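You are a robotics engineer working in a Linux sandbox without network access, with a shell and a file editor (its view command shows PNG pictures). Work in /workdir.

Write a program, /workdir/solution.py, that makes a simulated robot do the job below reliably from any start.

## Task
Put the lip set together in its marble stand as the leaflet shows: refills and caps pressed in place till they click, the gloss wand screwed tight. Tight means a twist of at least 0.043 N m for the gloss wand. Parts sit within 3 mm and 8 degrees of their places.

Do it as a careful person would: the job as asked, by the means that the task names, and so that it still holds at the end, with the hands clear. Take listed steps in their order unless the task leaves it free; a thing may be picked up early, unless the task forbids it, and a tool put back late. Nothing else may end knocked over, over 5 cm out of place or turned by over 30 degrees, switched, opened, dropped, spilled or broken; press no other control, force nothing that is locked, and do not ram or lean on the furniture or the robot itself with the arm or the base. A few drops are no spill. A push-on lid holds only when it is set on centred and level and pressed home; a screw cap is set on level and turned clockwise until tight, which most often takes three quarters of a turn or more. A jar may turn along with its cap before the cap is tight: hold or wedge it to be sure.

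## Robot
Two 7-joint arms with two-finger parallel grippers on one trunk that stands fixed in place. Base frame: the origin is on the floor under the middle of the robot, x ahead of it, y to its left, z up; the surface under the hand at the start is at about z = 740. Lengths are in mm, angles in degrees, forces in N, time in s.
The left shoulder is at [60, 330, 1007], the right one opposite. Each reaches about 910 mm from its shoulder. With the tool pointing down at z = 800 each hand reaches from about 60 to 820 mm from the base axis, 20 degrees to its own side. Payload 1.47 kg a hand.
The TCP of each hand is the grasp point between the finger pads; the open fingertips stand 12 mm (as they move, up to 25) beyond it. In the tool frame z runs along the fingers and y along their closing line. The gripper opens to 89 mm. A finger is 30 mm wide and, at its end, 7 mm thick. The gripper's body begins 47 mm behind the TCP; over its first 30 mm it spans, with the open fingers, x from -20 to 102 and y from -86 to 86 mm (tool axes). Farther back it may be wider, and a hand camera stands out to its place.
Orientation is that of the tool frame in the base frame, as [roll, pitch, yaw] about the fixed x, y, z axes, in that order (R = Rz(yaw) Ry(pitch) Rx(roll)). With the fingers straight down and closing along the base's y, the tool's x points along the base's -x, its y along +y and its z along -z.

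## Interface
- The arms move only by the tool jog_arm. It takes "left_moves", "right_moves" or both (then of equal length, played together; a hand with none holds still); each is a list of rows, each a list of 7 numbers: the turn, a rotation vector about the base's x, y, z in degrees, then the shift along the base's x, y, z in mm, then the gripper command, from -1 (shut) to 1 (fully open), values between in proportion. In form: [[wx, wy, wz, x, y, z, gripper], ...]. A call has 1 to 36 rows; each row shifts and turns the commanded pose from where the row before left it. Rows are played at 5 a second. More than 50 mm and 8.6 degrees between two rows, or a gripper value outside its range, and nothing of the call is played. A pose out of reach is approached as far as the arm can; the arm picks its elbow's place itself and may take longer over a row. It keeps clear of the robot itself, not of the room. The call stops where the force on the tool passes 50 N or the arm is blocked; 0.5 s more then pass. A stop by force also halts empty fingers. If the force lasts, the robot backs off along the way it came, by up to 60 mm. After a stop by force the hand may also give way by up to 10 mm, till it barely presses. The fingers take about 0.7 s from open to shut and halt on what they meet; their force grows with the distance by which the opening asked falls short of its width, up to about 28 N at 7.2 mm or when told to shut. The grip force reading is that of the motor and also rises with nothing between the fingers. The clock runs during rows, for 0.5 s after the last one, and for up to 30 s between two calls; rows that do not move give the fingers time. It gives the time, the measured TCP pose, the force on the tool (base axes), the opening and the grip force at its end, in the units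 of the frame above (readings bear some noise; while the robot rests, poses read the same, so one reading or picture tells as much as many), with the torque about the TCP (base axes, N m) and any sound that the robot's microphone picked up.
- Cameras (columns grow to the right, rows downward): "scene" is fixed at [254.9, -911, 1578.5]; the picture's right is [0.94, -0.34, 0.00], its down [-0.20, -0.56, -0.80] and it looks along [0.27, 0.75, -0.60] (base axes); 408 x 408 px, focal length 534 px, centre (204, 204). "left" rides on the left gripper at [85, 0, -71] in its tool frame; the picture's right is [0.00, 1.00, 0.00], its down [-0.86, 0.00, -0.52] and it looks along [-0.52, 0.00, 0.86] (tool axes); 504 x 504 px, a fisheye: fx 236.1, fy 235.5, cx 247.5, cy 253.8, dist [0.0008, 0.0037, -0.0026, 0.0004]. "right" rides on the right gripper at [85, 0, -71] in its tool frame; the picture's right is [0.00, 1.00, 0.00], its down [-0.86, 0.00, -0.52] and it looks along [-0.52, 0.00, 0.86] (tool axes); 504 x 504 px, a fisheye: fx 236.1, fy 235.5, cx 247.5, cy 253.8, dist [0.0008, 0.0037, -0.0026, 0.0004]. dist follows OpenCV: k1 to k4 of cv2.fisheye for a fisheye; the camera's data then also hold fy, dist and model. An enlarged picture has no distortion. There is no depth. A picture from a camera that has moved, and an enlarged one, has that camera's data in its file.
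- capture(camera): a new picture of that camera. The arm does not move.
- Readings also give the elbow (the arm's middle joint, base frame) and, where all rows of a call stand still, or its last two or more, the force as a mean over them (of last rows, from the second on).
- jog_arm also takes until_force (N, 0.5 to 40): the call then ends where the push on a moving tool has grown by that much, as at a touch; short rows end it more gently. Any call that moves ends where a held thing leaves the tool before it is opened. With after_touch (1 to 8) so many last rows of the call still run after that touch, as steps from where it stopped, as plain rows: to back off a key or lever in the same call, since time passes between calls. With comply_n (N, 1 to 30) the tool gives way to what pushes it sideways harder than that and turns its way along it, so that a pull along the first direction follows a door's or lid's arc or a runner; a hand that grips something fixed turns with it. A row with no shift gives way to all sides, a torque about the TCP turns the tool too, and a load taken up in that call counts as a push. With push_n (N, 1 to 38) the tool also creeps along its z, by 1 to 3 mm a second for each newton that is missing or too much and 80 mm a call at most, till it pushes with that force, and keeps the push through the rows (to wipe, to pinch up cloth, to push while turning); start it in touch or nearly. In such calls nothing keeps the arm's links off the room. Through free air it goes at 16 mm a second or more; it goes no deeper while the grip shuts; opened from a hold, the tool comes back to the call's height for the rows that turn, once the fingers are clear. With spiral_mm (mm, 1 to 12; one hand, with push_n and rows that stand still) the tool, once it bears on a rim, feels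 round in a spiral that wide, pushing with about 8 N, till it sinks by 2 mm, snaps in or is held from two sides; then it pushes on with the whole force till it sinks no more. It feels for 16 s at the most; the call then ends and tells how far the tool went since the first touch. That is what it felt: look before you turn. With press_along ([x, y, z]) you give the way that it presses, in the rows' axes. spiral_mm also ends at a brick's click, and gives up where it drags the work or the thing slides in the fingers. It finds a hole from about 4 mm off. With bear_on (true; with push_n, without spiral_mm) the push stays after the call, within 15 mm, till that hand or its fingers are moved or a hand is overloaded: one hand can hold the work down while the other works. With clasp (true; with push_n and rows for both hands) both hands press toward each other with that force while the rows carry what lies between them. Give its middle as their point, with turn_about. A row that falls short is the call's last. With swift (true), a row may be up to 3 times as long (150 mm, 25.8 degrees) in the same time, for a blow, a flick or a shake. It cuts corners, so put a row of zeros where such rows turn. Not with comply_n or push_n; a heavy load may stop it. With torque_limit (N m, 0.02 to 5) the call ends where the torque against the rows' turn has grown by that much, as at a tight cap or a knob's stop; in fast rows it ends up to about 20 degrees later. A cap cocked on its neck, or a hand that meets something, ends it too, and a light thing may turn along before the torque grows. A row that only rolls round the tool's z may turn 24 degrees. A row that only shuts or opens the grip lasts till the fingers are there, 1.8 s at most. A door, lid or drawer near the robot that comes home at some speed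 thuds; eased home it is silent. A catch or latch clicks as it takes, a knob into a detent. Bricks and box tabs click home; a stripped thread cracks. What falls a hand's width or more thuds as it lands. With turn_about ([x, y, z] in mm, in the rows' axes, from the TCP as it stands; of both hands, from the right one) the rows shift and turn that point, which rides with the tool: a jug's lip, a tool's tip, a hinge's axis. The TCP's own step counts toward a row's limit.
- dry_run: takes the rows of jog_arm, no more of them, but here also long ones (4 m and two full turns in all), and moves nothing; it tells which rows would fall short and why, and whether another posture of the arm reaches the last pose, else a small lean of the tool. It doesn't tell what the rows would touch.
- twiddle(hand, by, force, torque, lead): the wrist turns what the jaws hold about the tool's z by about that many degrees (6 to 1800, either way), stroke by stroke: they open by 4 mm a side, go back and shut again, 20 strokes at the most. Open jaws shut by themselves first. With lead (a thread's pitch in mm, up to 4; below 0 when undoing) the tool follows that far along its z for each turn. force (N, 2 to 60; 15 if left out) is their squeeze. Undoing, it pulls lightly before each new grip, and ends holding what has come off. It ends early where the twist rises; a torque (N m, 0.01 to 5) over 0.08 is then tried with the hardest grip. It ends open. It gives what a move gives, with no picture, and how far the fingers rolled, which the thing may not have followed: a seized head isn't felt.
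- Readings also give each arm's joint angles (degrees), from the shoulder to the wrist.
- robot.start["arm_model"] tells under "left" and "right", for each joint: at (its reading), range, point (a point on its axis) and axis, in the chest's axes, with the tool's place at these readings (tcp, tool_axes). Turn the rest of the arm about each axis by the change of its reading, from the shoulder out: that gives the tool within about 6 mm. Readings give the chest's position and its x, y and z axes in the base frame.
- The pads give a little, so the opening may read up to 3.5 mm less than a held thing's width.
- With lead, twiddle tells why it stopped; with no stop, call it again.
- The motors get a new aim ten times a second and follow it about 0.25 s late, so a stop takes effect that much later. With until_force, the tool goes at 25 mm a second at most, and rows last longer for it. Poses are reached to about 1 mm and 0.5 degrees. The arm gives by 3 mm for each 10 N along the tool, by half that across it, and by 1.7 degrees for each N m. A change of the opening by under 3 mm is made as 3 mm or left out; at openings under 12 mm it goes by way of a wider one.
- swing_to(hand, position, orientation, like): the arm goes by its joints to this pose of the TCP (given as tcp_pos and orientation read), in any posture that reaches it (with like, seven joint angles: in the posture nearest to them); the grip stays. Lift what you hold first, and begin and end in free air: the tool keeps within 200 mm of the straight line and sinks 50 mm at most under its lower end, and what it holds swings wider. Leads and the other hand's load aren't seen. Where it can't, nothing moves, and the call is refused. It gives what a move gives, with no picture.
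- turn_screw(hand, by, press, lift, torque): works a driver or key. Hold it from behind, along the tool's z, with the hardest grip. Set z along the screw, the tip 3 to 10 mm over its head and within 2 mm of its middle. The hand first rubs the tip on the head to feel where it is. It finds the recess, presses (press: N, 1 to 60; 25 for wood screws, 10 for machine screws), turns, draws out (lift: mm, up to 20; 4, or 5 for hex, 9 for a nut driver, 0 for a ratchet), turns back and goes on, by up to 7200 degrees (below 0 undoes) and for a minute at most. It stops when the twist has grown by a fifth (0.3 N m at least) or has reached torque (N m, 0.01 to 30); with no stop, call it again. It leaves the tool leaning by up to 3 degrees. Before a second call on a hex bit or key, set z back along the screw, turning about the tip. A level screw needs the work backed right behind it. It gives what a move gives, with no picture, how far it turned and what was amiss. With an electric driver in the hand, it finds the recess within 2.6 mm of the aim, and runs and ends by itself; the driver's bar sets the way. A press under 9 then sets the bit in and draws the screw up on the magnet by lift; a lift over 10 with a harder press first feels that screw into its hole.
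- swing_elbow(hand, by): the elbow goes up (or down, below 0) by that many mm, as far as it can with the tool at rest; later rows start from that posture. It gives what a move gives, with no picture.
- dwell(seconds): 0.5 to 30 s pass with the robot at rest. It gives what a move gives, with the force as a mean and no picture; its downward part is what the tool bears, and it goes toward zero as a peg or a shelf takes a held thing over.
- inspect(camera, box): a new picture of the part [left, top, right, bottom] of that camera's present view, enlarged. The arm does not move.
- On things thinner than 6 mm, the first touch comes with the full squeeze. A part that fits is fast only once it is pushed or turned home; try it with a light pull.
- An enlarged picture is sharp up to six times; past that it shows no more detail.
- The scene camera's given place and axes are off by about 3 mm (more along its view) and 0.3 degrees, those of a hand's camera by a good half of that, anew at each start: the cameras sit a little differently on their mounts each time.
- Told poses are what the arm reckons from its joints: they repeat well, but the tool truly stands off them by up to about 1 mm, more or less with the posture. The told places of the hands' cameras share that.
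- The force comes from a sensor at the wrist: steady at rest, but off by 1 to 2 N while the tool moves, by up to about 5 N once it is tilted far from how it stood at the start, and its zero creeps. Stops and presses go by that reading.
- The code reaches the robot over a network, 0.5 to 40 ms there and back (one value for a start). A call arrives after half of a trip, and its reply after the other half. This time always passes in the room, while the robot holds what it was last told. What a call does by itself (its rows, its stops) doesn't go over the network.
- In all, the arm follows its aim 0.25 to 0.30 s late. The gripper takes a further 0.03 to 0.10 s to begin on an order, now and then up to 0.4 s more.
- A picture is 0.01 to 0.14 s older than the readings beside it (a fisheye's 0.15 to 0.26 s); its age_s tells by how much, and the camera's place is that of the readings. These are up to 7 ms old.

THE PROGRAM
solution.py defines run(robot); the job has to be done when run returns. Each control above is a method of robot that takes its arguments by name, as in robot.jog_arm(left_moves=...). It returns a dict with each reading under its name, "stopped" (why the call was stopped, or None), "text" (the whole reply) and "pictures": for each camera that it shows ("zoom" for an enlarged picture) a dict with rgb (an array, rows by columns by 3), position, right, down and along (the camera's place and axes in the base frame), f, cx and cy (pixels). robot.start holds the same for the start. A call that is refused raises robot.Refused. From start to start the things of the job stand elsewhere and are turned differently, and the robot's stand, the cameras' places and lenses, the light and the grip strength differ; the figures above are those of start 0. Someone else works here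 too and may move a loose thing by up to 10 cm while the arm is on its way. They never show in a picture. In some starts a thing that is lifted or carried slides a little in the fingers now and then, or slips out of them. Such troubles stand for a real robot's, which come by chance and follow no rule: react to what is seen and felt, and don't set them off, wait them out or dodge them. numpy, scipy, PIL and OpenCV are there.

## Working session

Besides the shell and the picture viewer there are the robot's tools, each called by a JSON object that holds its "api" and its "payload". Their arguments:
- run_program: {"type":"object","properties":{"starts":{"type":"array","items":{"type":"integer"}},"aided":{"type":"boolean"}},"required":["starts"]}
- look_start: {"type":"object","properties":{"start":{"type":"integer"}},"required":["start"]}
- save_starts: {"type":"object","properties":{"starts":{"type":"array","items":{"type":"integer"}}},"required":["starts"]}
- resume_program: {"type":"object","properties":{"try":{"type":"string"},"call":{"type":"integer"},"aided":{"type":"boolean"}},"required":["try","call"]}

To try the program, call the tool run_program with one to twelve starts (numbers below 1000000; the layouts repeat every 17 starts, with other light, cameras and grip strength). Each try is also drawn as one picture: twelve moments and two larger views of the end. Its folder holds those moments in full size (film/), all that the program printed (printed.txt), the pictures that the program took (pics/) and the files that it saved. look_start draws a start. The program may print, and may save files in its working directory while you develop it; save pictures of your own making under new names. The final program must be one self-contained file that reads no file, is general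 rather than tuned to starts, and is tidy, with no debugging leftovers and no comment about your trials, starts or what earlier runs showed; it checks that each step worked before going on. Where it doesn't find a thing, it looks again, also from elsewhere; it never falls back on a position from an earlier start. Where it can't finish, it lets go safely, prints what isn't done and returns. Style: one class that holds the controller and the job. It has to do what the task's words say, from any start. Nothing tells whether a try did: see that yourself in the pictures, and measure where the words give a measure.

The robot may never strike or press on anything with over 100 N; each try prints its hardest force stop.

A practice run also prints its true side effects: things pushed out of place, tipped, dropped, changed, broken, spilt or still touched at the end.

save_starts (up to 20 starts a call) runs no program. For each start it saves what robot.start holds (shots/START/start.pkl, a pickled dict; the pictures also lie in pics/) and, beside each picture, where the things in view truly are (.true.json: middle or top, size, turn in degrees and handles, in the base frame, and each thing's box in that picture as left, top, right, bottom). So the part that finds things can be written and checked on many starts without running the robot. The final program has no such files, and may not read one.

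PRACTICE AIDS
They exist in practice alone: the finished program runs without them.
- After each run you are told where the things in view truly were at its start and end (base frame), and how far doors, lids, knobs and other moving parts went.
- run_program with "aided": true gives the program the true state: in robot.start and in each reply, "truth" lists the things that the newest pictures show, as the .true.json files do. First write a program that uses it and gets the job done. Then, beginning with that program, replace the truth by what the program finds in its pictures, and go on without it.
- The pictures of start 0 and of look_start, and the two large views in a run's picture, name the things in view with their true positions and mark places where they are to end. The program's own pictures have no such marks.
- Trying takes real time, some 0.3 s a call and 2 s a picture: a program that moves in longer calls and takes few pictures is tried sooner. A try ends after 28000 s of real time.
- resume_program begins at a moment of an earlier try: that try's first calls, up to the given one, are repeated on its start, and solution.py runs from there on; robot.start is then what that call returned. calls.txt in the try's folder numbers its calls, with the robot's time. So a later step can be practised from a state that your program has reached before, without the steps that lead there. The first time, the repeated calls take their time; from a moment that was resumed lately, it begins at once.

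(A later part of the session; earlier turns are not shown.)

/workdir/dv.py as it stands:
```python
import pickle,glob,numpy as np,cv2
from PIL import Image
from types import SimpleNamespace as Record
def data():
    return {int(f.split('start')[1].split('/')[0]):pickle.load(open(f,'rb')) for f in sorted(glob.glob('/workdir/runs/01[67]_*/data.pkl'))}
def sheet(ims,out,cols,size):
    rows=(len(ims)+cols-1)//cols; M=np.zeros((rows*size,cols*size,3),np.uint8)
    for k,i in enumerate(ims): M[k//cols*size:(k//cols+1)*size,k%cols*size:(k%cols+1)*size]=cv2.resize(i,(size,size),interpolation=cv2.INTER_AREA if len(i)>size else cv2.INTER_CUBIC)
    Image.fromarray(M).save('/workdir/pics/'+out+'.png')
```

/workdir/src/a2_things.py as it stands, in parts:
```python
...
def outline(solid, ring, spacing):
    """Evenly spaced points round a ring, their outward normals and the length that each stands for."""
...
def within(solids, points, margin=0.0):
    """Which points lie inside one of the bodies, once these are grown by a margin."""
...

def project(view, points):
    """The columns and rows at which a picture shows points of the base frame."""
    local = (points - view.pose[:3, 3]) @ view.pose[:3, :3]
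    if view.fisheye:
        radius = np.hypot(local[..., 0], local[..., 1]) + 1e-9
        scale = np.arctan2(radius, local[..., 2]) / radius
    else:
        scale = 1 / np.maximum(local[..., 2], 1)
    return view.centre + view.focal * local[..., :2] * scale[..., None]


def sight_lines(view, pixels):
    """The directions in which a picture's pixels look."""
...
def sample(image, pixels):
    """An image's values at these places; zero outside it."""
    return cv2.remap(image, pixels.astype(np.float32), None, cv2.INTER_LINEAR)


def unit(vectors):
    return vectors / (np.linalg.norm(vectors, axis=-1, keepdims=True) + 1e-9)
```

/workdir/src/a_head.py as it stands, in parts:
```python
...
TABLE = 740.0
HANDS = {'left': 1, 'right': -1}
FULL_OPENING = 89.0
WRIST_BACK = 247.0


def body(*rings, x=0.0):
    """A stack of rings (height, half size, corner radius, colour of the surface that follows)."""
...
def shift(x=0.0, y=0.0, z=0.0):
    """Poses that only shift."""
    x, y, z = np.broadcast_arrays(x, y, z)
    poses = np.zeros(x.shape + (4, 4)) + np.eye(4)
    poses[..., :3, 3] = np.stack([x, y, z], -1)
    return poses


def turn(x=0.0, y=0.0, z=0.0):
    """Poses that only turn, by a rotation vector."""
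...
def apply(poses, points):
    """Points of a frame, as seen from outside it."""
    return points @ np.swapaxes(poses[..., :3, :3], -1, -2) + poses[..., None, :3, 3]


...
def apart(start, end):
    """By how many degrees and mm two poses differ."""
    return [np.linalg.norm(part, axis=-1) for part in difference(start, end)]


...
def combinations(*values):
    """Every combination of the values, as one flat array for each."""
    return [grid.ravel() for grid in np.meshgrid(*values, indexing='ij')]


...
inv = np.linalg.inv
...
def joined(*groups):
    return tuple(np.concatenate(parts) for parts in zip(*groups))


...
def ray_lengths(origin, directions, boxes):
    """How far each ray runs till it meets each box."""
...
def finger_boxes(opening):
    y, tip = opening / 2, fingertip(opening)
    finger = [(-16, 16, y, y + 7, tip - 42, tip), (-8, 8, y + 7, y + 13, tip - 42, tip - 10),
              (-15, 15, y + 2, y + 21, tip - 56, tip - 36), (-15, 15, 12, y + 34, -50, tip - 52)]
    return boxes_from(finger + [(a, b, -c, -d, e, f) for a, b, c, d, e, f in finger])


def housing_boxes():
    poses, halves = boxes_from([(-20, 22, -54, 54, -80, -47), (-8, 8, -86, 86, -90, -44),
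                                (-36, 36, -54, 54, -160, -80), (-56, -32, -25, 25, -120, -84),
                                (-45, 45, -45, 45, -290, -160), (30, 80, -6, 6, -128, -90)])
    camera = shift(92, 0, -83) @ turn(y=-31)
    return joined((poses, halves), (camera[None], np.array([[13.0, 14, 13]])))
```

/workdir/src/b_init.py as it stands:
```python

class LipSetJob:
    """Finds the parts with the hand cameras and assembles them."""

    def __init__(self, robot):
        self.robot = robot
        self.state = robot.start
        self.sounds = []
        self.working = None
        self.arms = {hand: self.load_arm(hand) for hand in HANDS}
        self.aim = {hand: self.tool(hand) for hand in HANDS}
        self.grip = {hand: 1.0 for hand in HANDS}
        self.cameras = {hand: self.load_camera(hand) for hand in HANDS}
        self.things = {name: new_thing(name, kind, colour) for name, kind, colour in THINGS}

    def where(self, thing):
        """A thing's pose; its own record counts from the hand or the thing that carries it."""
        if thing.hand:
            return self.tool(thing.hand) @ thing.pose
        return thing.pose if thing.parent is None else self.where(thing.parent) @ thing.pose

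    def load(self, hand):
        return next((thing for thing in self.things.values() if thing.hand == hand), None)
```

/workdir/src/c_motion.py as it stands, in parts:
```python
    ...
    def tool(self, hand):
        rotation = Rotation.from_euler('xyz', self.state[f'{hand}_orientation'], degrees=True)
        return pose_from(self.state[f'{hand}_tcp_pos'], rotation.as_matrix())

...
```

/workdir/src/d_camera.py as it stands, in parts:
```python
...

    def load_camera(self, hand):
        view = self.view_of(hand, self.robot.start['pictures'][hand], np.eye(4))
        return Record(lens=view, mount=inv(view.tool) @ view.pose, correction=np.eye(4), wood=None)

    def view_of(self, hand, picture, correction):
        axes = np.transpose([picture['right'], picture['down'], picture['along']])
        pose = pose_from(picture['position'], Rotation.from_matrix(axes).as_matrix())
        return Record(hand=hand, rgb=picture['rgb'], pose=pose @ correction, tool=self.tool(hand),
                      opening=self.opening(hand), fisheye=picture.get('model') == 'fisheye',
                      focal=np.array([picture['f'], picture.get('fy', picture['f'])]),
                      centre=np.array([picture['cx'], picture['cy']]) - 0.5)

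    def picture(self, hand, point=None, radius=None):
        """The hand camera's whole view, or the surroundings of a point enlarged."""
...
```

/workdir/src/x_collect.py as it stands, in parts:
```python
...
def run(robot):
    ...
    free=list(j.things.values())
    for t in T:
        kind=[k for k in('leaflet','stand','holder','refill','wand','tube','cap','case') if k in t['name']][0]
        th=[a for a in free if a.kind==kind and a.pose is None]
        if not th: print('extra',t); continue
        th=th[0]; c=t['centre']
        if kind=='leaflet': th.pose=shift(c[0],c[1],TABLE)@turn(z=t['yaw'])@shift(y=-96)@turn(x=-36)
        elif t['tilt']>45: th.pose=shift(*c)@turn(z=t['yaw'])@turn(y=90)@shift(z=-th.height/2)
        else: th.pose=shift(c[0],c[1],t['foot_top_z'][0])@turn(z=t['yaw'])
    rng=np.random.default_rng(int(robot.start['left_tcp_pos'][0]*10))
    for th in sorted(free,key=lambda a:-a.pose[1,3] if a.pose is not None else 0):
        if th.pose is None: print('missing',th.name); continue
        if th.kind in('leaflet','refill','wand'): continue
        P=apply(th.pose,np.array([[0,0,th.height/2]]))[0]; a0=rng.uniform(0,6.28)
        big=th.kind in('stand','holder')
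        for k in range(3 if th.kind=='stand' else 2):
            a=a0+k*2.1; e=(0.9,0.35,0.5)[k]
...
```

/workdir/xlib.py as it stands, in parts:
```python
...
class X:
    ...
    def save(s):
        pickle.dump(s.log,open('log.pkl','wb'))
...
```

```bash
cd /workdir/src && cat > a3_fit.py <<'EOF'

# Colours are told by log(red / green), log(blue / green) and darkness, each relative to the wood.

SHADES = {'wood': [(0, 0, 0), (0.03, 0, 0.1)], 'grey': [(-0.16, 0.26, 0)],
          'black': [(-0.18, 0.28, 0.5), (0, 0.03, 0.5)], 'pink': [(0.13, 0.34, 0), (0.23, 0.33, 0.2)],
          'orange': [(0.33, -0.04, 0)], 'red': [(0.8, 0.3, 0.1)], 'plum': [(0.37, 0.65, 0.1)],
          'gold': [(0.02, -0.18, 0), (0.2, -0.45, 0.1)]}


def colour_evidence(rgb, wood):
    """For each colour an image that runs from -1 (another colour) to 1 (this one)."""
    level = np.log((cv2.GaussianBlur(rgb.astype(np.float32), (0, 0), 0.6) + 8) / (wood + 8)).astype(np.float32)
    darkness = -level.mean(2)
    features = (level[..., 0] - level[..., 1], level[..., 2] - level[..., 1], np.clip(darkness - 0.55, 0, 0.5))
    distances = {colour: np.sqrt(np.min([sum((f - s) ** 2 for f, s in zip(features, shade)) for shade in shades], 0))
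                 for colour, shades in SHADES.items()}
    best, second = np.partition(list(distances.values()), 1, axis=0)[:2]
    evidence = {colour: np.clip(8 * (np.where(distance == best, second, best) - distance), -1, 1)
                for colour, distance in distances.items()}
    evidence['hole'] = np.minimum(np.clip(3 * (darkness - 0.35), -1, 1), -evidence['gold'])
    return evidence


def nudged(poses, steps, pivot):
    """Poses shifted and turned by steps (x, y, z and a rotation vector) about a point of their own."""
    centre = shift(*np.moveaxis(apply(poses, pivot[None])[..., 0, :], -1, 0))
    steps = np.moveaxis(steps, -1, 0)
    return shift(*steps[:3]) @ centre @ turn(*steps[3:]) @ inv(centre) @ poses


def colour_match(thing, poses, views):
    """How much of the thing's surface, in square mm, the pictures confirm at each pose, and of how much."""
    points, areas, colours = thing.surface
    points, areas = apply(poses, points), areas @ np.swapaxes(poses[:, :3, :3], 1, 2)
    score, total = 0, 1e-6
    for view in views:
        sight = view.pose[:3, 3] - points
        distance = np.sqrt(np.einsum('npi,npi->np', sight, sight))
        pixels = project(view, points)
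        usual = view.pose[2, 3] - TABLE
        weight = np.maximum(np.einsum('npi,npi->np', areas, sight), 0) * usual ** 2 / distance ** 3
        weight *= distance < sample(view.unclaimed, pixels)
        for colour in set(colours):
            chosen = colours == colour
            score = score + (weight[:, chosen] * sample(view.evidence[colour], pixels[:, chosen])).sum(1)
        total = total + weight.sum(1)
    return score, total


def match_colours(thing, poses, views, spread, rounds=9):
    """Improves several guesses side by side by shrinking random steps; gives the best and its score."""
    random, pivot = np.random.default_rng(0), np.array([0, 0, thing.height / 2])
    for stage in range(rounds):
        steps = random.normal(size=(len(poses), max(24, 160 // len(poses)), 6)) * spread * 0.72 ** stage
        steps[:, 0] = 0
        tries = nudged(poses[:, None], steps, pivot)
        scores = colour_match(thing, tries.reshape(-1, 4, 4), views)[0].reshape(len(poses), -1)
        order = np.argsort(-scores.max(1))[:max(4, int(0.6 * len(poses)))]
        poses = tries[order, scores.argmax(1)[order]]
    return poses[0], scores.max()


def edge_points(thing, pose, view, spacing):
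    """Points on the rims and contours that a picture should show, and the directions of these lines."""
    eye = apply(inv(pose), view.pose[None, :3, 3])[0]
    lines = []
    for solid in thing.solids + thing.holes:
        for ring in solid.rings:
            points, normals, _ = outline(solid, ring, spacing)
            lines.append((points, np.cross((0, 0, 1), normals)))
    for solid in thing.solids:
        for low, high in zip(solid.rings, solid.rings[1:]):
            heights = np.arange(low[0] + spacing / 2, high[0], spacing) if low[1] == high[1] else []
            for side in (-1, 1):
                point = np.array([solid.x, 0.0])
                for _ in range(4):
                    normal = side * unit((eye[:2] - point)[::-1] * (1, -1))
                    point = (solid.x, 0) + np.sign(normal) * (low[1:3] - low[3]) + low[3] * normal
                lines.append((np.c_[np.tile(point, (len(heights), 1)), heights], np.tile((0, 0, 1), (len(heights), 1))))
    points, directions = joined(*lines)
    beams = points + unit(eye - points) * np.geomspace(0.7, 70, 16)[:, None, None]
    hidden = (within(thing.solids, beams, -0.1) & ~within(thing.holes, beams, 0.1)).any(0)
    placed = apply(pose, points)
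    shown = ~hidden & (np.linalg.norm(placed - view.pose[:3, 3], axis=1)
                       < sample(view.depth, project(view, placed)[None])[0])
    return points[shown], directions[shown]


def edge_profiles(thing, pose, views, reach, moves):
    """Across each expected edge: the contrast within `reach` mm, and how each move shifts the edge."""
    offsets, profiles = np.linspace(-reach, reach, 41), []
    for view in views:
        points, directions = edge_points(thing, pose, view, min(thing.size / 40, 2.5))
        if len(points) == 0:
            continue
        placed = apply(pose, points)
        pixels = project(view, placed)
        across = unit(project(view, apply(pose, points + 0.1 * directions)) - pixels)[:, ::-1] * (1, -1)
        zoom = view.focal[0] / np.linalg.norm(placed - view.pose[:3, 3], axis=1)
        places = pixels[:, None] + (across * zoom[:, None])[:, None] * offsets[:, None]
        slope = sum(sample(image, places) * across[:, axis, None, None] for axis, image in enumerate(view.slopes))
        effects = ((project(view, apply(moves, points)) - pixels) * across).sum(2) / zoom
        profiles.append((np.linalg.norm(slope, axis=2), effects.T))
    return (offsets, *joined(*profiles)) if profiles else (offsets, [], [])


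def match_edges(thing, pose, views, spread, axes=np.eye(3)):
    """Draws a pose onto the pictures' edges; `spread` is its doubt along and round the given axes.

    Gives the pose and the share of the expected edges that were found there.
    """
    random, pivot, gone = np.random.default_rng(0), np.array([0, 0, thing.height / 2]), np.zeros(6)
    basis = np.kron(np.eye(2), axes.T) * np.array(spread, float)[:, None]
    widest = 2.5 * max(*spread[:3], np.radians(max(spread[3:])) * thing.size / 3)
    for reach in (widest, widest / 2, 1.0, 0.6, 0.5):
        offsets, contrast, effects = edge_profiles(thing, pose, views, reach, nudged(pose, 0.01 * basis, pivot))
        if len(contrast) < 30:
            return pose, 0.0
        effects, strength, rows = effects / 0.01, contrast / (contrast + 0.02), np.arange(len(contrast))
        peaks = (contrast > np.roll(contrast, 1, 1)) & (contrast >= np.roll(contrast, -1, 1)) & (contrast > 0.008)
        peaks[:, [0, -1]] = False
        step = np.zeros(6)
        if reach > 1:
            width = np.eye(6) * reach / widest
            for _ in range(10):
                tries = step + random.normal(size=(300, 6)) @ width
                columns = np.interp(tries @ effects.T, offsets, np.arange(len(offsets)))
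                scores = sample(strength, np.stack(np.broadcast_arrays(columns, rows), -1)).mean(1)
                best = tries[np.argsort(0.002 * ((tries + gone) ** 2).sum(1) - scores)[:25]]
                step, width = best.mean(0), np.linalg.cholesky(1.3 * np.cov(best.T) + 1e-6 * np.eye(6)).T
        else:
            column = (peaks * strength * np.exp(-(offsets / reach) ** 2)).argmax(1)
            weight, found = (peaks * strength)[rows, column], offsets[column]
            for _ in range(6):
                trust = weight / (1 + ((effects @ step - found) / 0.15) ** 2) / 0.4 ** 2
                step = np.linalg.solve(effects.T * trust @ effects + np.eye(6), effects.T @ (trust * found) - gone)
        pose, gone = nudged(pose, step @ basis, pivot), gone + step
    return pose, np.mean((weight > 0) & (np.abs(effects @ step - found) < 0.3))

EOF
cat > e_see.py <<'EOF'
    # Seeing

    def prepare(self, views, thing):
        """Notes in each picture how far it sees past everything else that is known."""
        others = [other for other in self.things.values() if other is not thing and other.pose is not None]
        for view in views:
            if view.evidence is None:
                view.evidence = colour_evidence(view.rgb, self.wood(view))
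                smooth = cv2.GaussianBlur(np.sqrt(view.rgb / self.wood(view).mean()).astype(np.float32), (0, 0), 1.1)
                view.slopes = [cv2.Sobel(smooth, -1, *order, scale=1 / 8) for order in ((1, 0), (0, 1))]
            size = len(view.rgb)
            pixels = np.transpose(combinations(*[np.arange(1.5, size, 4)] * 2))[:, ::-1]
            eye, lines = view.pose[:3, 3], sight_lines(view, pixels)
            own, halves = joined(finger_boxes(view.opening), housing_boxes())
            blind = np.isfinite(ray_lengths(eye, lines, (view.tool @ own[:-1], halves[:-1])).min(0))
            if view.fisheye:
                blind |= (lines @ view.pose[:3, 2] < 0.52) | (lines @ view.tool[:3, 0] < -0.8)
            depth, claimed = np.where(blind, 0, 2000.0), blind.copy()
            for other in others:
                lengths = ray_lengths(eye, lines, (self.where(other) @ other.boxes[0], other.boxes[1])).min(0)
                depth = np.minimum(depth, lengths + 3)
                if other.kind not in ('stand', 'holder') or thing.colour == 'grey':
                    claimed |= np.isfinite(lengths)
            view.depth, view.unclaimed = (
                cv2.resize(cv2.erode(image.reshape(size // 4, -1).astype(np.float32), None), (size, size),
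                           interpolation=cv2.INTER_NEAREST) for image in (depth, depth * ~claimed))

    def wood(self, view):
        """The table's colour as this camera renders it, from the first wide picture."""
        camera = self.cameras[view.hand]
        if camera.wood is None:
            x, y = combinations(np.arange(380, 640, 10), np.arange(60, 400, 10) * HANDS[view.hand])
            camera.wood = np.median(sample(view.rgb, project(view, np.c_[x, y, 0 * x + TABLE])[None])[0], 0)
        return camera.wood

    def resting_poses(self, thing, spots):
        """The ways in which a thing can rest on the table, with its middle over each spot."""
        headings = np.arange(0, 360, 30)
        if thing.kind == 'leaflet':
            poses = turn(z=[-110, -90, -70]) @ turn(x=-36)
        elif thing.colour == 'grey':
            poses = turn(z=headings)
        else:
            ends = turn(z=[0, 30, 60]) @ turn(y=[[0], [180]])
            poses = np.r_[ends.reshape(-1, 4, 4), turn(z=headings) @ turn(y=90)]
        poses = poses @ shift(z=-thing.height / 2)
        poses = shift(z=TABLE - lowest(thing, poses)) @ poses
        return (shift(*np.transpose(spots))[:, None] @ poses).reshape(-1, 4, 4)

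    def likely_spots(self, thing, views, count):
        """The places on the table over which the pictures agree best on the thing's colour."""
        x, y = np.meshgrid(np.arange(280, 1120, 4), np.arange(-600, 600, 4))
        layers = []
        for height in ([120] if thing.kind == 'leaflet' else [15, 40]):
            points = np.dstack([x, y, 0 * x + TABLE + height])
            votes, voters = 0, 1.0
            for view in views:
                pixels = project(view, points)
                shown = np.linalg.norm(points - view.pose[:3, 3], axis=2) < sample(view.unclaimed, pixels)
                votes, voters = votes + shown * (sample(view.evidence[thing.colour], pixels) + 1), voters + shown
            layers.append(cv2.GaussianBlur(votes / voters, (0, 0), thing.size / 30))
        votes, spots = np.max(layers, 0), []
        while len(spots) < count and (not spots or votes.max() > 0.15):
            best = np.unravel_index(votes.argmax(), votes.shape)
            spots.append((x[best], y[best]))
            votes[np.hypot(x - x[best], y - y[best]) < 0.7 * thing.size] = 0
        return spots

    def guesses(self, thing, views):
        """Where wide pictures may show a thing, the likeliest pose first."""
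        self.prepare(views, thing)
        reach = thing.size / 7
        found = [match_colours(thing, self.resting_poses(thing, [spot]), views, (reach, reach, 0, 0, 0, 12))
                 for spot in self.likely_spots(thing, views, 3)]
        return [pose for pose, score in sorted(found, key=lambda guess: -guess[1]) if score > 0]

EOF
python3 - <<'EOF'
s=open('a2_things.py').read()
s=s.replace('''def project(view''','''def lowest(thing, poses):
    """The height of a thing's lowest point at each pose."""
    boxes = poses[..., None, :, :] @ thing.boxes[0]
    return (boxes[..., 2, 3] - (np.abs(boxes[..., 2, :3]) * thing.boxes[1]).sum(-1)).min(-1)


def project(view''')
open('a2_things.py','w').write(s)
s=open('d_camera.py').read()
s=s.replace("fisheye=picture.get('model') == 'fisheye',","fisheye=picture.get('model') == 'fisheye', evidence=None,")
open('d_camera.py','w').write(s)
EOF
cd ..; cat > off.py <<'EOF'
from dv import *
import time,sys
PARTS=['a_head','a2_things','a3_fit','b_init','c_motion','d_camera','e_see']
exec(''.join(open(f'/workdir/src/{f}.py').read() for f in PARTS))
np.set_printoptions(precision=2,suppress=True,linewidth=170)
def kind_of(t): return [k for k in('leaflet','stand','holder','refill','wand','tube','cap','case') if k in t['name']][0]
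def true_pose(t,th):
    c=t['centre']
    if th.kind=='leaflet': return shift(c[0],c[1],TABLE)@turn(z=t['yaw'])@shift(y=-96)@turn(x=-36)
    if t['tilt']>45: return shift(c[0],c[1],740+th.boxes[1][:,0].max())@turn(z=t['yaw'])@turn(y=-90)@shift(z=-th.height/2)
    return shift(c[0],c[1],t['foot_top_z'][0])@turn(z=t['yaw'])
def job():
    return LipSetJob(Record(start=pickle.load(open('/workdir/shots/7/start.pkl','rb'))))
def views(d,tag): return [Record(**{**v,'evidence':None}) for t,v,_ in d['log'] if t==tag]
def mid(th,T): return apply(T,np.array([[0,0,th.height/2]]))[0]
def draw(v,th,T,im=None,col=(0,255,0),sc=1):
    im=cv2.resize(v.rgb,None,fx=sc,fy=sc,interpolation=cv2.INTER_CUBIC) if im is None else im
    p,_=edge_points(th,T,v,min(th.size/40,2.5))
    for u in (project(v,apply(T,p))+.5)*sc-.5: cv2.circle(im,tuple(int(round(a*16)) for a in u),12,col,-1,cv2.LINE_AA,4)
    return im
EOF
cat > t_survey.py <<'EOF'
from off import *
D=data(); out={}
for s,d in D.items():
    j=job(); V=views(d,'survey')+views(d,'start'); t0=time.time(); line=[]
    for th in j.things.values():
        if th.kind in('refill','wand'):
            th.parent=j.things['holder']; th.pose=shift(*{'red refill':(-8,0,4),'plum refill':(-52,0,4),'wand':(48,0,19)}[th.name]); continue
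        g=j.guesses(th,V)
        if not g: line.append(th.name+' NONE'); continue
        th.pose=g[0]; c=mid(th,th.pose); sc,tot=colour_match(th,th.pose[None],V)
        T=[t for t in d['truth'] if kind_of(t)==th.kind]
        if not T: continue
        t=min(T,key=lambda t:np.linalg.norm(t['centre']-c)); P=true_pose(t,th)
        a=apart(P,th.pose)[0] if th.colour=='grey' else np.degrees(np.arccos(abs(P[:3,2]@th.pose[:3,2])))
        line.append('%s %.0f/%.0f/%.2f'%(th.name[:1]+th.kind[:4],np.linalg.norm(t['centre']-c),a,sc[0]/tot[0]))
    print(s,'%.1fs'%(time.time()-t0),' '.join(line)); out[s]={n:t.pose for n,t in j.things.items()}
pickle.dump(out,open('survey.pkl','wb'))
EOF
python3 t_survey.py
```

```text
102 10.5s lleaf 12/3/0.93 sstan 2/179/0.87 hhold 3/0/0.66 ttube 2/0/0.43 bcap 1/0/0.71 bcase 463/0/0.49 pcap 3/0/0.79 pcase 1/0/0.24
103 10.1s lleaf 3/2/0.91 sstan 4/1/0.84 hhold 2/1/0.76 ttube 1/0/0.43 bcap 1/1/0.66 bcase 1/0/0.34 pcap 2/0/0.75 pcase 1/0/0.17
104 10.5s lleaf 6/1/0.91 sstan 1/180/0.89 hhold 1/1/0.68 ttube 1/0/0.33 bcap 1/4/0.69 bcase 1/0/0.14 pcap 2/1/0.79 pcase 1/0/0.18
105 10.3s lleaf 2/2/0.94 sstan 4/180/0.86 hhold 2/1/0.68 ttube 1/0/0.37 bcap 2/0/0.67 bcase 2/0/0.18 pcap 2/1/0.83 pcase 2/nan/0.21
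106 10.4s lleaf 9/2/0.94 sstan 6/0/0.81 hhold 2/0/0.60 ttube 4/0/0.30 bcap 6/1/0.33 bcase 3/0/0.06 pcap 5/0/0.72 pcase 3/0/0.20
107 10.0s lleaf 10/1/0.94 sstan 4/179/0.86 hhold 1/0/0.74 ttube 1/0/0.21 bcap 2/1/0.67 bcase 1/0/0.23 pcap 1/3/0.82 pcase 2/nan/0.15
109 11.0s lleaf 16/1/0.93 sstan 2/180/0.89 hhold 3/0/0.73 ttube 2/nan/0.33 bcap 2/0/0.80 bcase 0/0/0.30 pcap 2/1/0.85 pcase 1/0/0.16
110 9.4s lleaf 8/0/0.92 sstan 4/180/0.85 hhold 1/1/0.59 ttube 5/0/0.34 bcap 2/1/0.62 bcase 1/0/0.20 pcap 2/1/0.83 pcase 2/0/0.27
111 9.4s lleaf 14/2/0.94 sstan 2/0/0.88 hhold 2/1/0.72 ttube 2/0/0.43 bcap 3/1/0.38 bcase 2/0/0.17 pcap 2/1/0.80 pcase 0/0/0.20
112 9.3s lleaf 852/77/0.83 sstan 512/32/0.68 hhold 429/177/0.75 ttube 1/0/0.31 bcap 1/1/0.35 bcase 2/0/0.46 pcap 1/0/0.90 pcase 0/0/0.20
114 9.3s lleaf 7/2/0.91 sstan 3/0/0.86 hhold 3/1/0.67 ttube 1/0/0.37 bcap 2/1/0.28 bcase 1/nan/0.13 pcap 1/3/0.86 pcase 1/0/0.24
116 10.0s lleaf 7/1/0.97 sstan 0/179/0.87 hhold 1/3/0.74 ttube 2/0/0.53 bcap 1/1/0.32 bcase 1/nan/0.14 pcap 1/1/0.78 pcase 0/0/0.17/workdir/t_survey.py:14: RuntimeWarning: invalid value encountered in arccos
  a=apart(P,th.pose)[0] if th.colour=='grey' else np.degrees(np.arccos(abs(P[:3,2]@th.pose[:3,2])))
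```

```bash
cd /workdir; python3 - <<'EOF'
from off import *
D=data(); S=pickle.load(open('survey.pkl','rb')); ims=[]
for s in (102,112,106,116):
    j=job(); V=views(D[s],'survey')+views(D[s],'start'); j.prepare(V,j.things['stand'])
    x,y=np.meshgrid(np.arange(0,1500,3.),np.arange(-750,750,3.)); P=np.dstack([x,y,0*x+740]); a=0;n=1e-3;w=0
    for v in V:
        u=project(v,P); ok=(np.linalg.norm(P-v.pose[:3,3],axis=2)<sample(v.unclaimed,u))*1.
        a=a+sample(v.rgb,u)*ok[...,None]; n=n+ok; w=w+ok*sample(v.evidence['wood'],u)
    im=(a/n[...,None]).astype(np.uint8)
    for k in range(0,500,33): im[::4,int(k*100/99)%500]=255
    for nm,T in S[s].items():
        c=mid(j.things[nm],T); cv2.circle(im,(int(c[0]/3),int((c[1]+750)/3)),9,(0,255,0),1)
    ims+= [im,np.dstack([(127+127*w/n).astype(np.uint8)]*3)]
sheet(ims,'m1',4,400)
EOF
```

```text
(no output)
```

View /workdir/pics/m1.png

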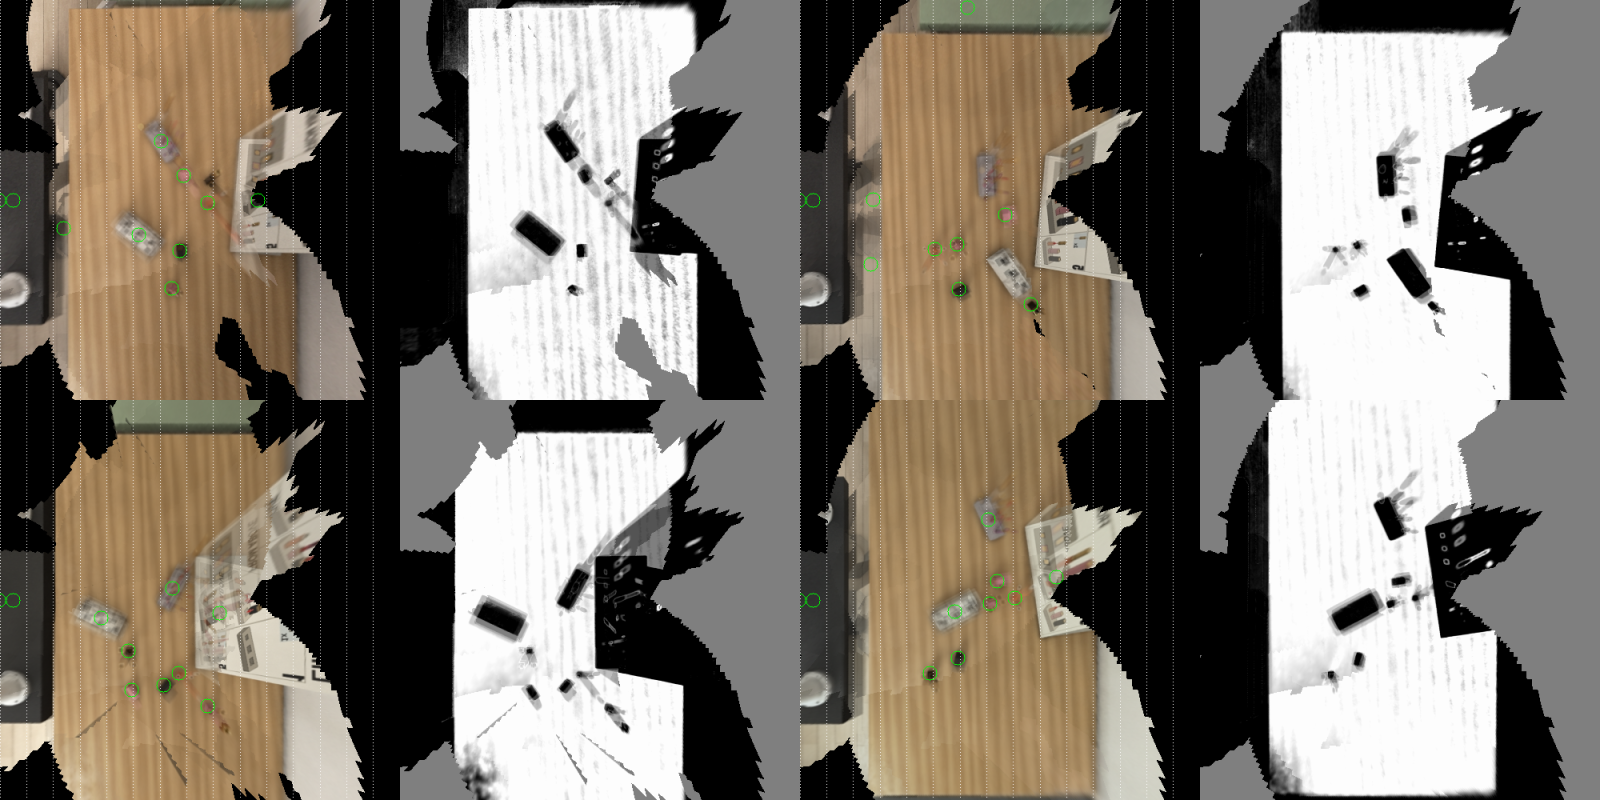

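```bash
cd /workdir/src && python3 - <<'EOF'
s=open('e_see.py').read()
s=s.replace("""            depth, claimed = np.where(blind, 0, 2000.0), blind.copy()
""","""            depth, claimed = np.where(blind, 0, 2000.0), blind.copy()
            if self.tabletop is not None:
                landing = eye[:2] + lines[:, :2] * (eye[2] - TABLE) / np.maximum(-lines[:, 2:], 1e-3)
                claimed |= sample(self.tabletop, (landing[None] - MAP_CORNER) / MAP_CELL)[0] < 1
""")
old=s[s.index("    def likely_spots("):s.index("    def guesses(")]
new='''    def find_tabletop(self, views):
        """Maps the table's top, so that nothing beside it is taken for a part."""
        self.prepare(views, self.things['leaflet'])
        wood = cv2.morphologyEx(np.uint8(votes_for('wood', views, 0) > 0.8), cv2.MORPH_OPEN, np.ones((7, 7)))
        largest = max(cv2.findContours(wood, cv2.RETR_EXTERNAL, cv2.CHAIN_APPROX_SIMPLE)[0], key=cv2.contourArea)
        corners = cv2.boxPoints(cv2.minAreaRect(largest)).astype(np.int32)
        self.tabletop = cv2.erode(cv2.fillConvexPoly(np.zeros(wood.shape, np.float32), corners, 1), np.ones((7, 7)))

    def likely_spots(self, thing, views, count):
        """The places on the table over which the pictures agree best on the thing's colour."""
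        heights = [60] if thing.kind == 'leaflet' else [12, 35]
        votes = np.max([cv2.GaussianBlur(votes_for(thing.colour, views, height), (0, 0), thing.size / 30)
                        for height in heights], 0) * self.tabletop
        spots = []
        while len(spots) < count and (not spots or votes.max() > 0.15):
            spots.append(MAP[np.unravel_index(votes.argmax(), votes.shape)])
            votes[np.linalg.norm(MAP - spots[-1], axis=2) < 0.7 * thing.size] = 0
        return spots

'''
s=s.replace(old,new); open('e_see.py','w').write(s)
s=open('a3_fit.py').read()
s=s.replace('''def nudged(''','''def votes_for(colour, views, height):
    """A map of how well the pictures agree on a colour at some height over the table, from 0 to 2."""
    points = np.dstack([MAP, np.full(MAP.shape[:2], TABLE + height)])
    votes, voters = 0, 1.0
    for view in views:
        pixels = project(view, points)
        shown = np.linalg.norm(points - view.pose[:3, 3], axis=2) < sample(view.unclaimed, pixels)
        votes, voters = votes + shown * (sample(view.evidence[colour], pixels) + 1), voters + shown
    return votes / voters


def nudged(''')
open('a3_fit.py','w').write(s)
s=open('a_head.py').read()
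s=s.replace("WRIST_BACK = 247.0\n","WRIST_BACK = 247.0\nMAP_CORNER, MAP_CELL = np.array([160, -760]), 4\nMAP = MAP_CORNER + MAP_CELL * np.dstack(np.meshgrid(np.arange(270), np.arange(380)))\n")
open('a_head.py','w').write(s)
s=open('b_init.py').read()
s=s.replace("        self.working = None\n","        self.working = None\n        self.tabletop = None\n")
open('b_init.py','w').write(s)
EOF
cd ..; sed -i "s/t0=time.time(); line=\[\]/t0=time.time(); line=[]; j.find_tabletop(V)/; s/np.arccos(abs(P\[:3,2\]@th.pose\[:3,2\]))/np.arccos(min(1,abs(P[:3,2]@th.pose[:3,2])))/" t_survey.py; python3 t_survey.py
cat > t_edge.py <<'EOF'
from off import *
D=data(); S=pickle.load(open('survey.pkl','rb'))
def load(s):
    j=job(); j.prepare(views(D[s],'survey'),j.things['stand'])
    for n,T in S[s].items():
        j.things[n].pose=T
        if j.things[n].kind in('refill','wand'): j.things[n].parent=j.things['holder']
    return j
if __name__=='__main__':
  ims=[]
  for s in (103,110):
    j=load(s)
    for tag in('stand','holder','case','cap','tube'):
        for v in views(D[s],tag)[:2]:
            th=min([t for t in j.things.values() if t.kind==tag],key=lambda t:np.linalg.norm(mid(t,t.pose)-v.target))
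            j.prepare([v],th); t0=time.time()
            starts=[th.pose]+([th.pose@turn(z=180)] if tag=='stand' else [th.pose@shift(z=48)@turn(y=180)] if tag=='cap' else [])
            R=[]
            for T in starts:
                T,sc=match_colours(th,T[None],[v],(4,4,0,0,0,15),7)
                R.append((*match_edges(th,T,[v],(1.5,1.5,0 if th.colour!='grey' else 1.5,0,0,3)),sc))
            T,q,_=max(R,key=lambda r:r[1]); t=min([t for t in D[s]['truth'] if kind_of(t)==tag],key=lambda t:np.linalg.norm(t['centre']-v.target))
            print(s,th.name,v.hand,[(round(r[1],2),round(r[2])) for r in R],mid(th,T)-mid(th,true_pose(t,th)),'%.2fs'%(time.time()-t0))
            im=draw(v,th,T)
            if tag=='holder':
                th.pose=T
                for n in('red refill','plum refill','wand'):
                    c=j.things[n]; j.prepare([v],c); draw(v,c,j.where(c),im,(0,255,255))
            ims.append(im)
  sheet(ims[:12],'m1',4,400)
EOF
python3 t_edge.py
```

```text
102 10.7s lleaf 4/3/0.98 sstan 2/179/0.87 hhold 2/1/0.66 ttube 2/0/0.43 bcap 1/1/0.71 bcase 4/0/0.31 pcap 3/0/0.79 pcase 1/0/0.24
103 10.9s lleaf 14/1/0.89 sstan 4/1/0.84 hhold 2/1/0.76 ttube 1/0/0.43 bcap 1/1/0.66 bcase 1/0/0.34 pcap 2/0/0.75 pcase 1/0/0.18
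104 10.4s lleaf 9/0/0.86 sstan 1/0/0.89 hhold 1/1/0.68 ttube 1/0/0.33 bcap 1/4/0.69 bcase 1/0/0.14 pcap 1/1/0.79 pcase 1/0/0.18
105 11.1s lleaf 3/1/0.93 sstan 4/180/0.86 hhold 2/2/0.68 ttube 1/0/0.37 bcap 2/0/0.67 bcase 2/0/0.18 pcap 2/1/0.83 pcase 2/0/0.21
106 10.7s lleaf 6/0/0.91 sstan 6/0/0.81 hhold 3/0/0.61 ttube 4/0/0.30 bcap 6/0/0.33 bcase 3/0/0.06 pcap 5/0/0.72 pcase 3/0/0.20
107 10.4s lleaf 13/0/0.87 sstan 4/179/0.86 hhold 1/0/0.73 ttube 1/0/0.21 bcap 2/0/0.68 bcase 1/0/0.23 pcap 1/3/0.82 pcase 2/0/0.15
109 10.0s lleaf 3/2/0.94 sstan 2/180/0.89 hhold 3/0/0.73 ttube 2/0/0.32 bcap 2/0/0.80 bcase 0/0/0.30 pcap 2/1/0.85 pcase 1/0/0.16
110 10.9s lleaf 9/0/0.91 sstan 3/0/0.85 hhold 1/1/0.59 ttube 5/0/0.34 bcap 2/1/0.62 bcase 1/0/0.20 pcap 2/1/0.83 pcase 2/0/0.27
111 11.2s lleaf 7/2/0.93 sstan 2/0/0.88 hhold 2/1/0.72 ttube 2/0/0.42 bcap 3/2/0.38 bcase 2/0/0.17 pcap 2/1/0.80 pcase 0/0/0.20
112 11.2s lleaf 11/0/0.96 sstan 2/0/0.93 hhold 1/2/0.73 ttube 1/0/0.31 bcap 1/1/0.35 bcase 2/0/0.46 pcap 1/1/0.90 pcase 0/0/0.20
114 10.8s lleaf 8/2/0.93 sstan 3/0/0.86 hhold 3/1/0.67 ttube 1/0/0.37 bcap 1/0/0.28 bcase 1/0/0.13 pcap 1/3/0.86 pcase 0/0/0.24
116 10.7s lleaf 9/2/0.96 sstan 0/179/0.87 hhold 1/3/0.74 ttube 2/0/0.53 bcap 1/1/0.32 bcase 1/0/0.14 pcap 1/1/0.78 pcase 0/0/0.17
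103 stand left [(np.float64(0.75), 8687), (np.float64(0.59), 8687)] [0.08 2.64 2.4 ] 0.24s
103 stand left [(np.float64(0.57), 12216), (np.float64(0.49), 12216)] [-1.53 -1.54  3.13] 0.23s
103 holder right [(np.float64(0.57), 4782)] [-1.5   1.53  1.63] 0.07s
103 holder right [(np.float64(0.83), 7387)] [-2.37  1.83  1.71] 0.07s
103 black case left [(np.float64(0.77), 742)] [-0.17  0.81  0.  ] 0.11s
103 black case left [(np.float64(0.82), 697)] [-0.14 -2.62  0.  ] 0.13s
103 pink cap left [(np.float64(0.55), 1075), (np.float64(0.63), 1201)] [-1.61 -0.61  0.  ] 0.19s
103 pink cap left [(np.float64(0.43), 1522), (np.float64(0.4), 1511)] [ 0.63 -2.1   0.  ] 0.18s
103 tube left [(np.float64(0.66), 676)] [ 1.15  0.15 -0.  ] 0.07s
103 tube left [(np.float64(0.72), 353)] [-1.88 -0.02 -0.  ] 0.07s
110 stand left [(np.float64(0.79), 8228), (np.float64(0.63), 8228)] [0.25 2.28 0.76] 0.21s
110 stand left [(np.float64(0.81), 12049), (np.float64(0.63), 12049)] [-2.38 -0.05  0.55] 0.19s
110 holder left [(np.float64(0.74), 5392)] [-0.58 -1.66  0.66] 0.08s
110 holder left [(np.float64(0.72), 6009)] [-0.84  2.39  0.67] 0.07s
110 pink case left [(np.float64(0.93), 637)] [ 0.36 -1.45  0.  ] 0.12s
110 pink case left [(np.float64(0.92), 629)] [0.46 1.78 0.  ] 0.12s
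110 black cap left [(np.float64(0.82), 1204), (np.float64(0.86), 1017)] [ 1.34 -0.86  0.  ] 0.18s
110 black cap left [(np.float64(0.73), 1007), (np.float64(0.73), 1012)] [-0.51  1.89  0.  ] 0.19s
110 tube right [(np.float64(0.42), 600)] [ 4.32  0.84 -0.  ] 0.06s
110 tube right [(np.float64(0.78), 486)] [-2.06  4.14  0.  ] 0.06s
```

View /workdir/pics/m1.png

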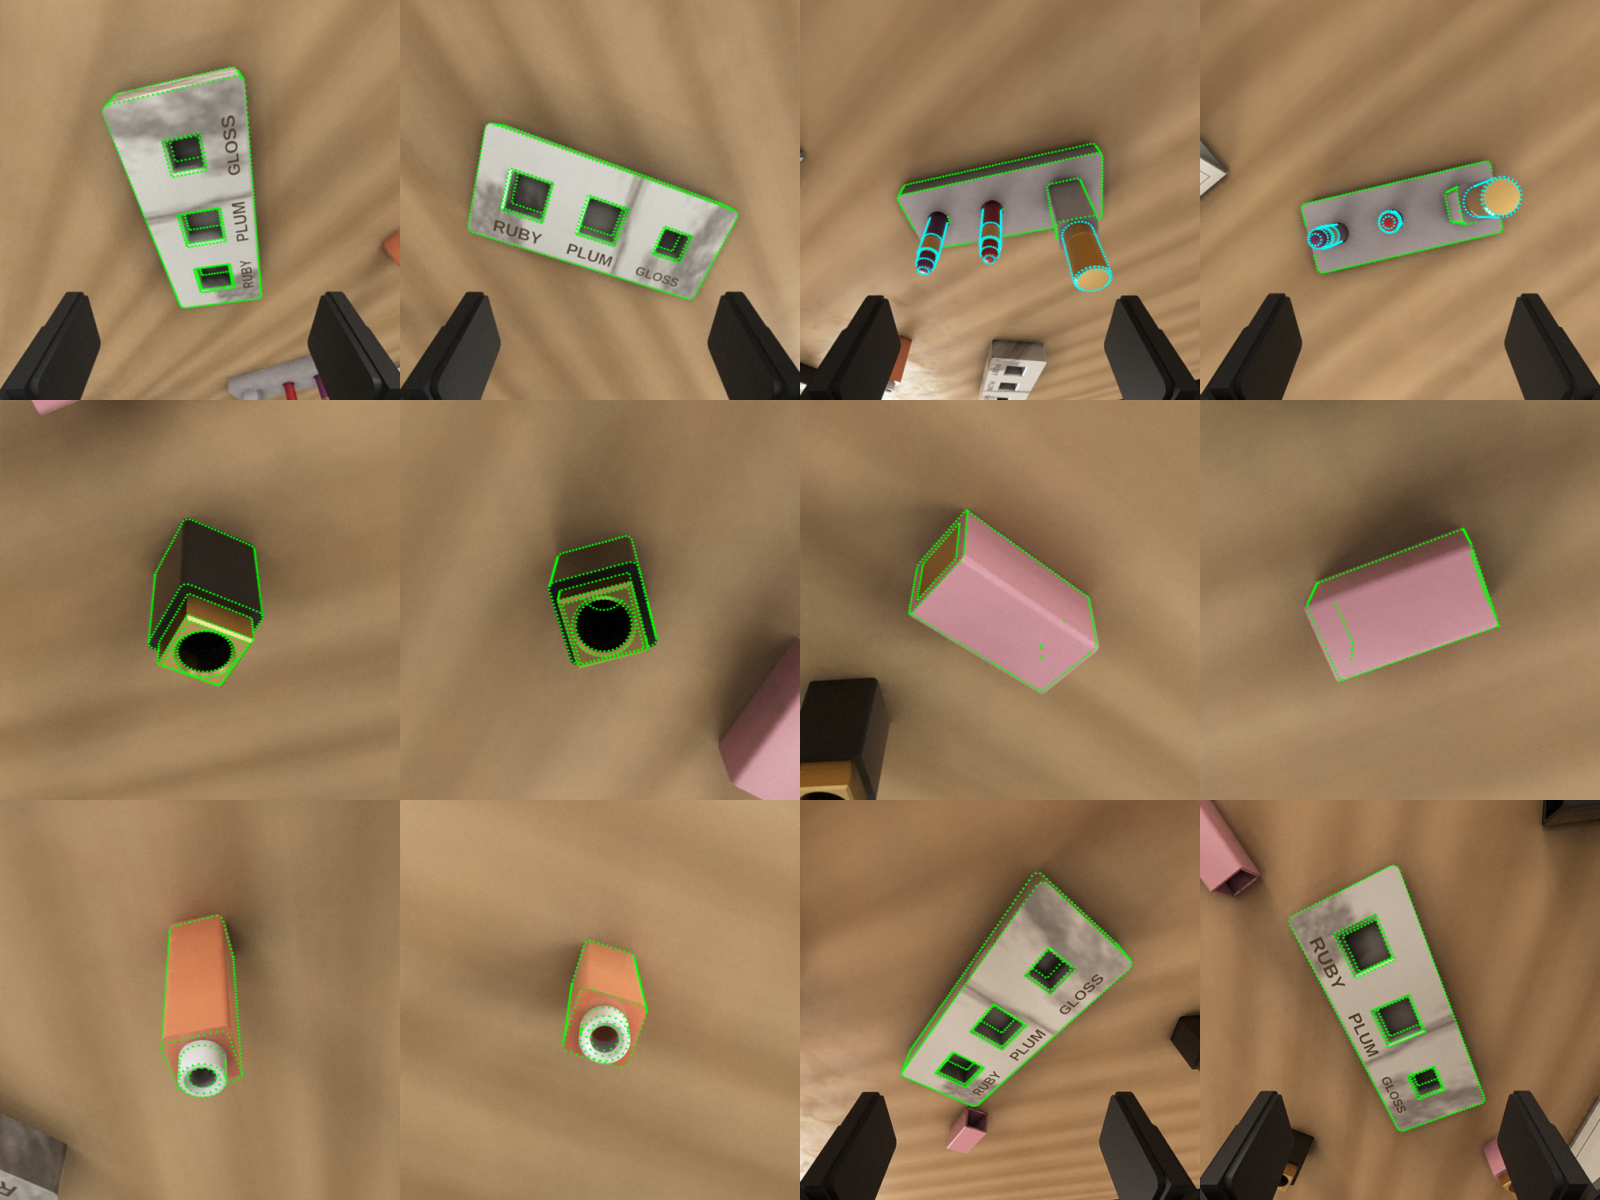

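```bash
cd /workdir; python3 - <<'EOF'
from off import *
D=data()
V=[v for s in (103,110) for v in views(D[s],'fingers')]
print([(v.opening,v.focal,v.centre) for v in V])
ims=[(255*(v.rgb/255.)**.6).astype(np.uint8) for v in V]
a=np.hstack([cv2.resize(i,(400,400)) for i in ims])
v=V[0]; im=cv2.resize(ims[0],None,fx=4,fy=4,interpolation=cv2.INTER_CUBIC)
for T,h in zip(*finger_boxes(88.8)):
    C=np.transpose(combinations(*[[-1,1]]*3))*h; u=(project(v,apply(v.tool@T,C))+.5)*4
    for i in range(8):
        for k in (1,2,4):
            if i&k and h[0]!=15: cv2.line(im,tuple(u[i].astype(int)),tuple(u[i-k].astype(int)),(0,255,0),1)
b=np.hstack([im[500:1400,:800],im[500:1400,-800:]])
Image.fromarray(np.vstack([a,b])).save('pics/m1.png')
EOF
```

```text
[(88.7, array([117.5, 117.5]), array([251.3, 251.3])), (88.7, array([117.5, 117.5]), array([251.3, 251.3])), (88.8, array([117.5, 117.5]), array([251.3, 251.3])), (88.8, array([117.5, 117.5]), array([251.3, 251.3]))]
```

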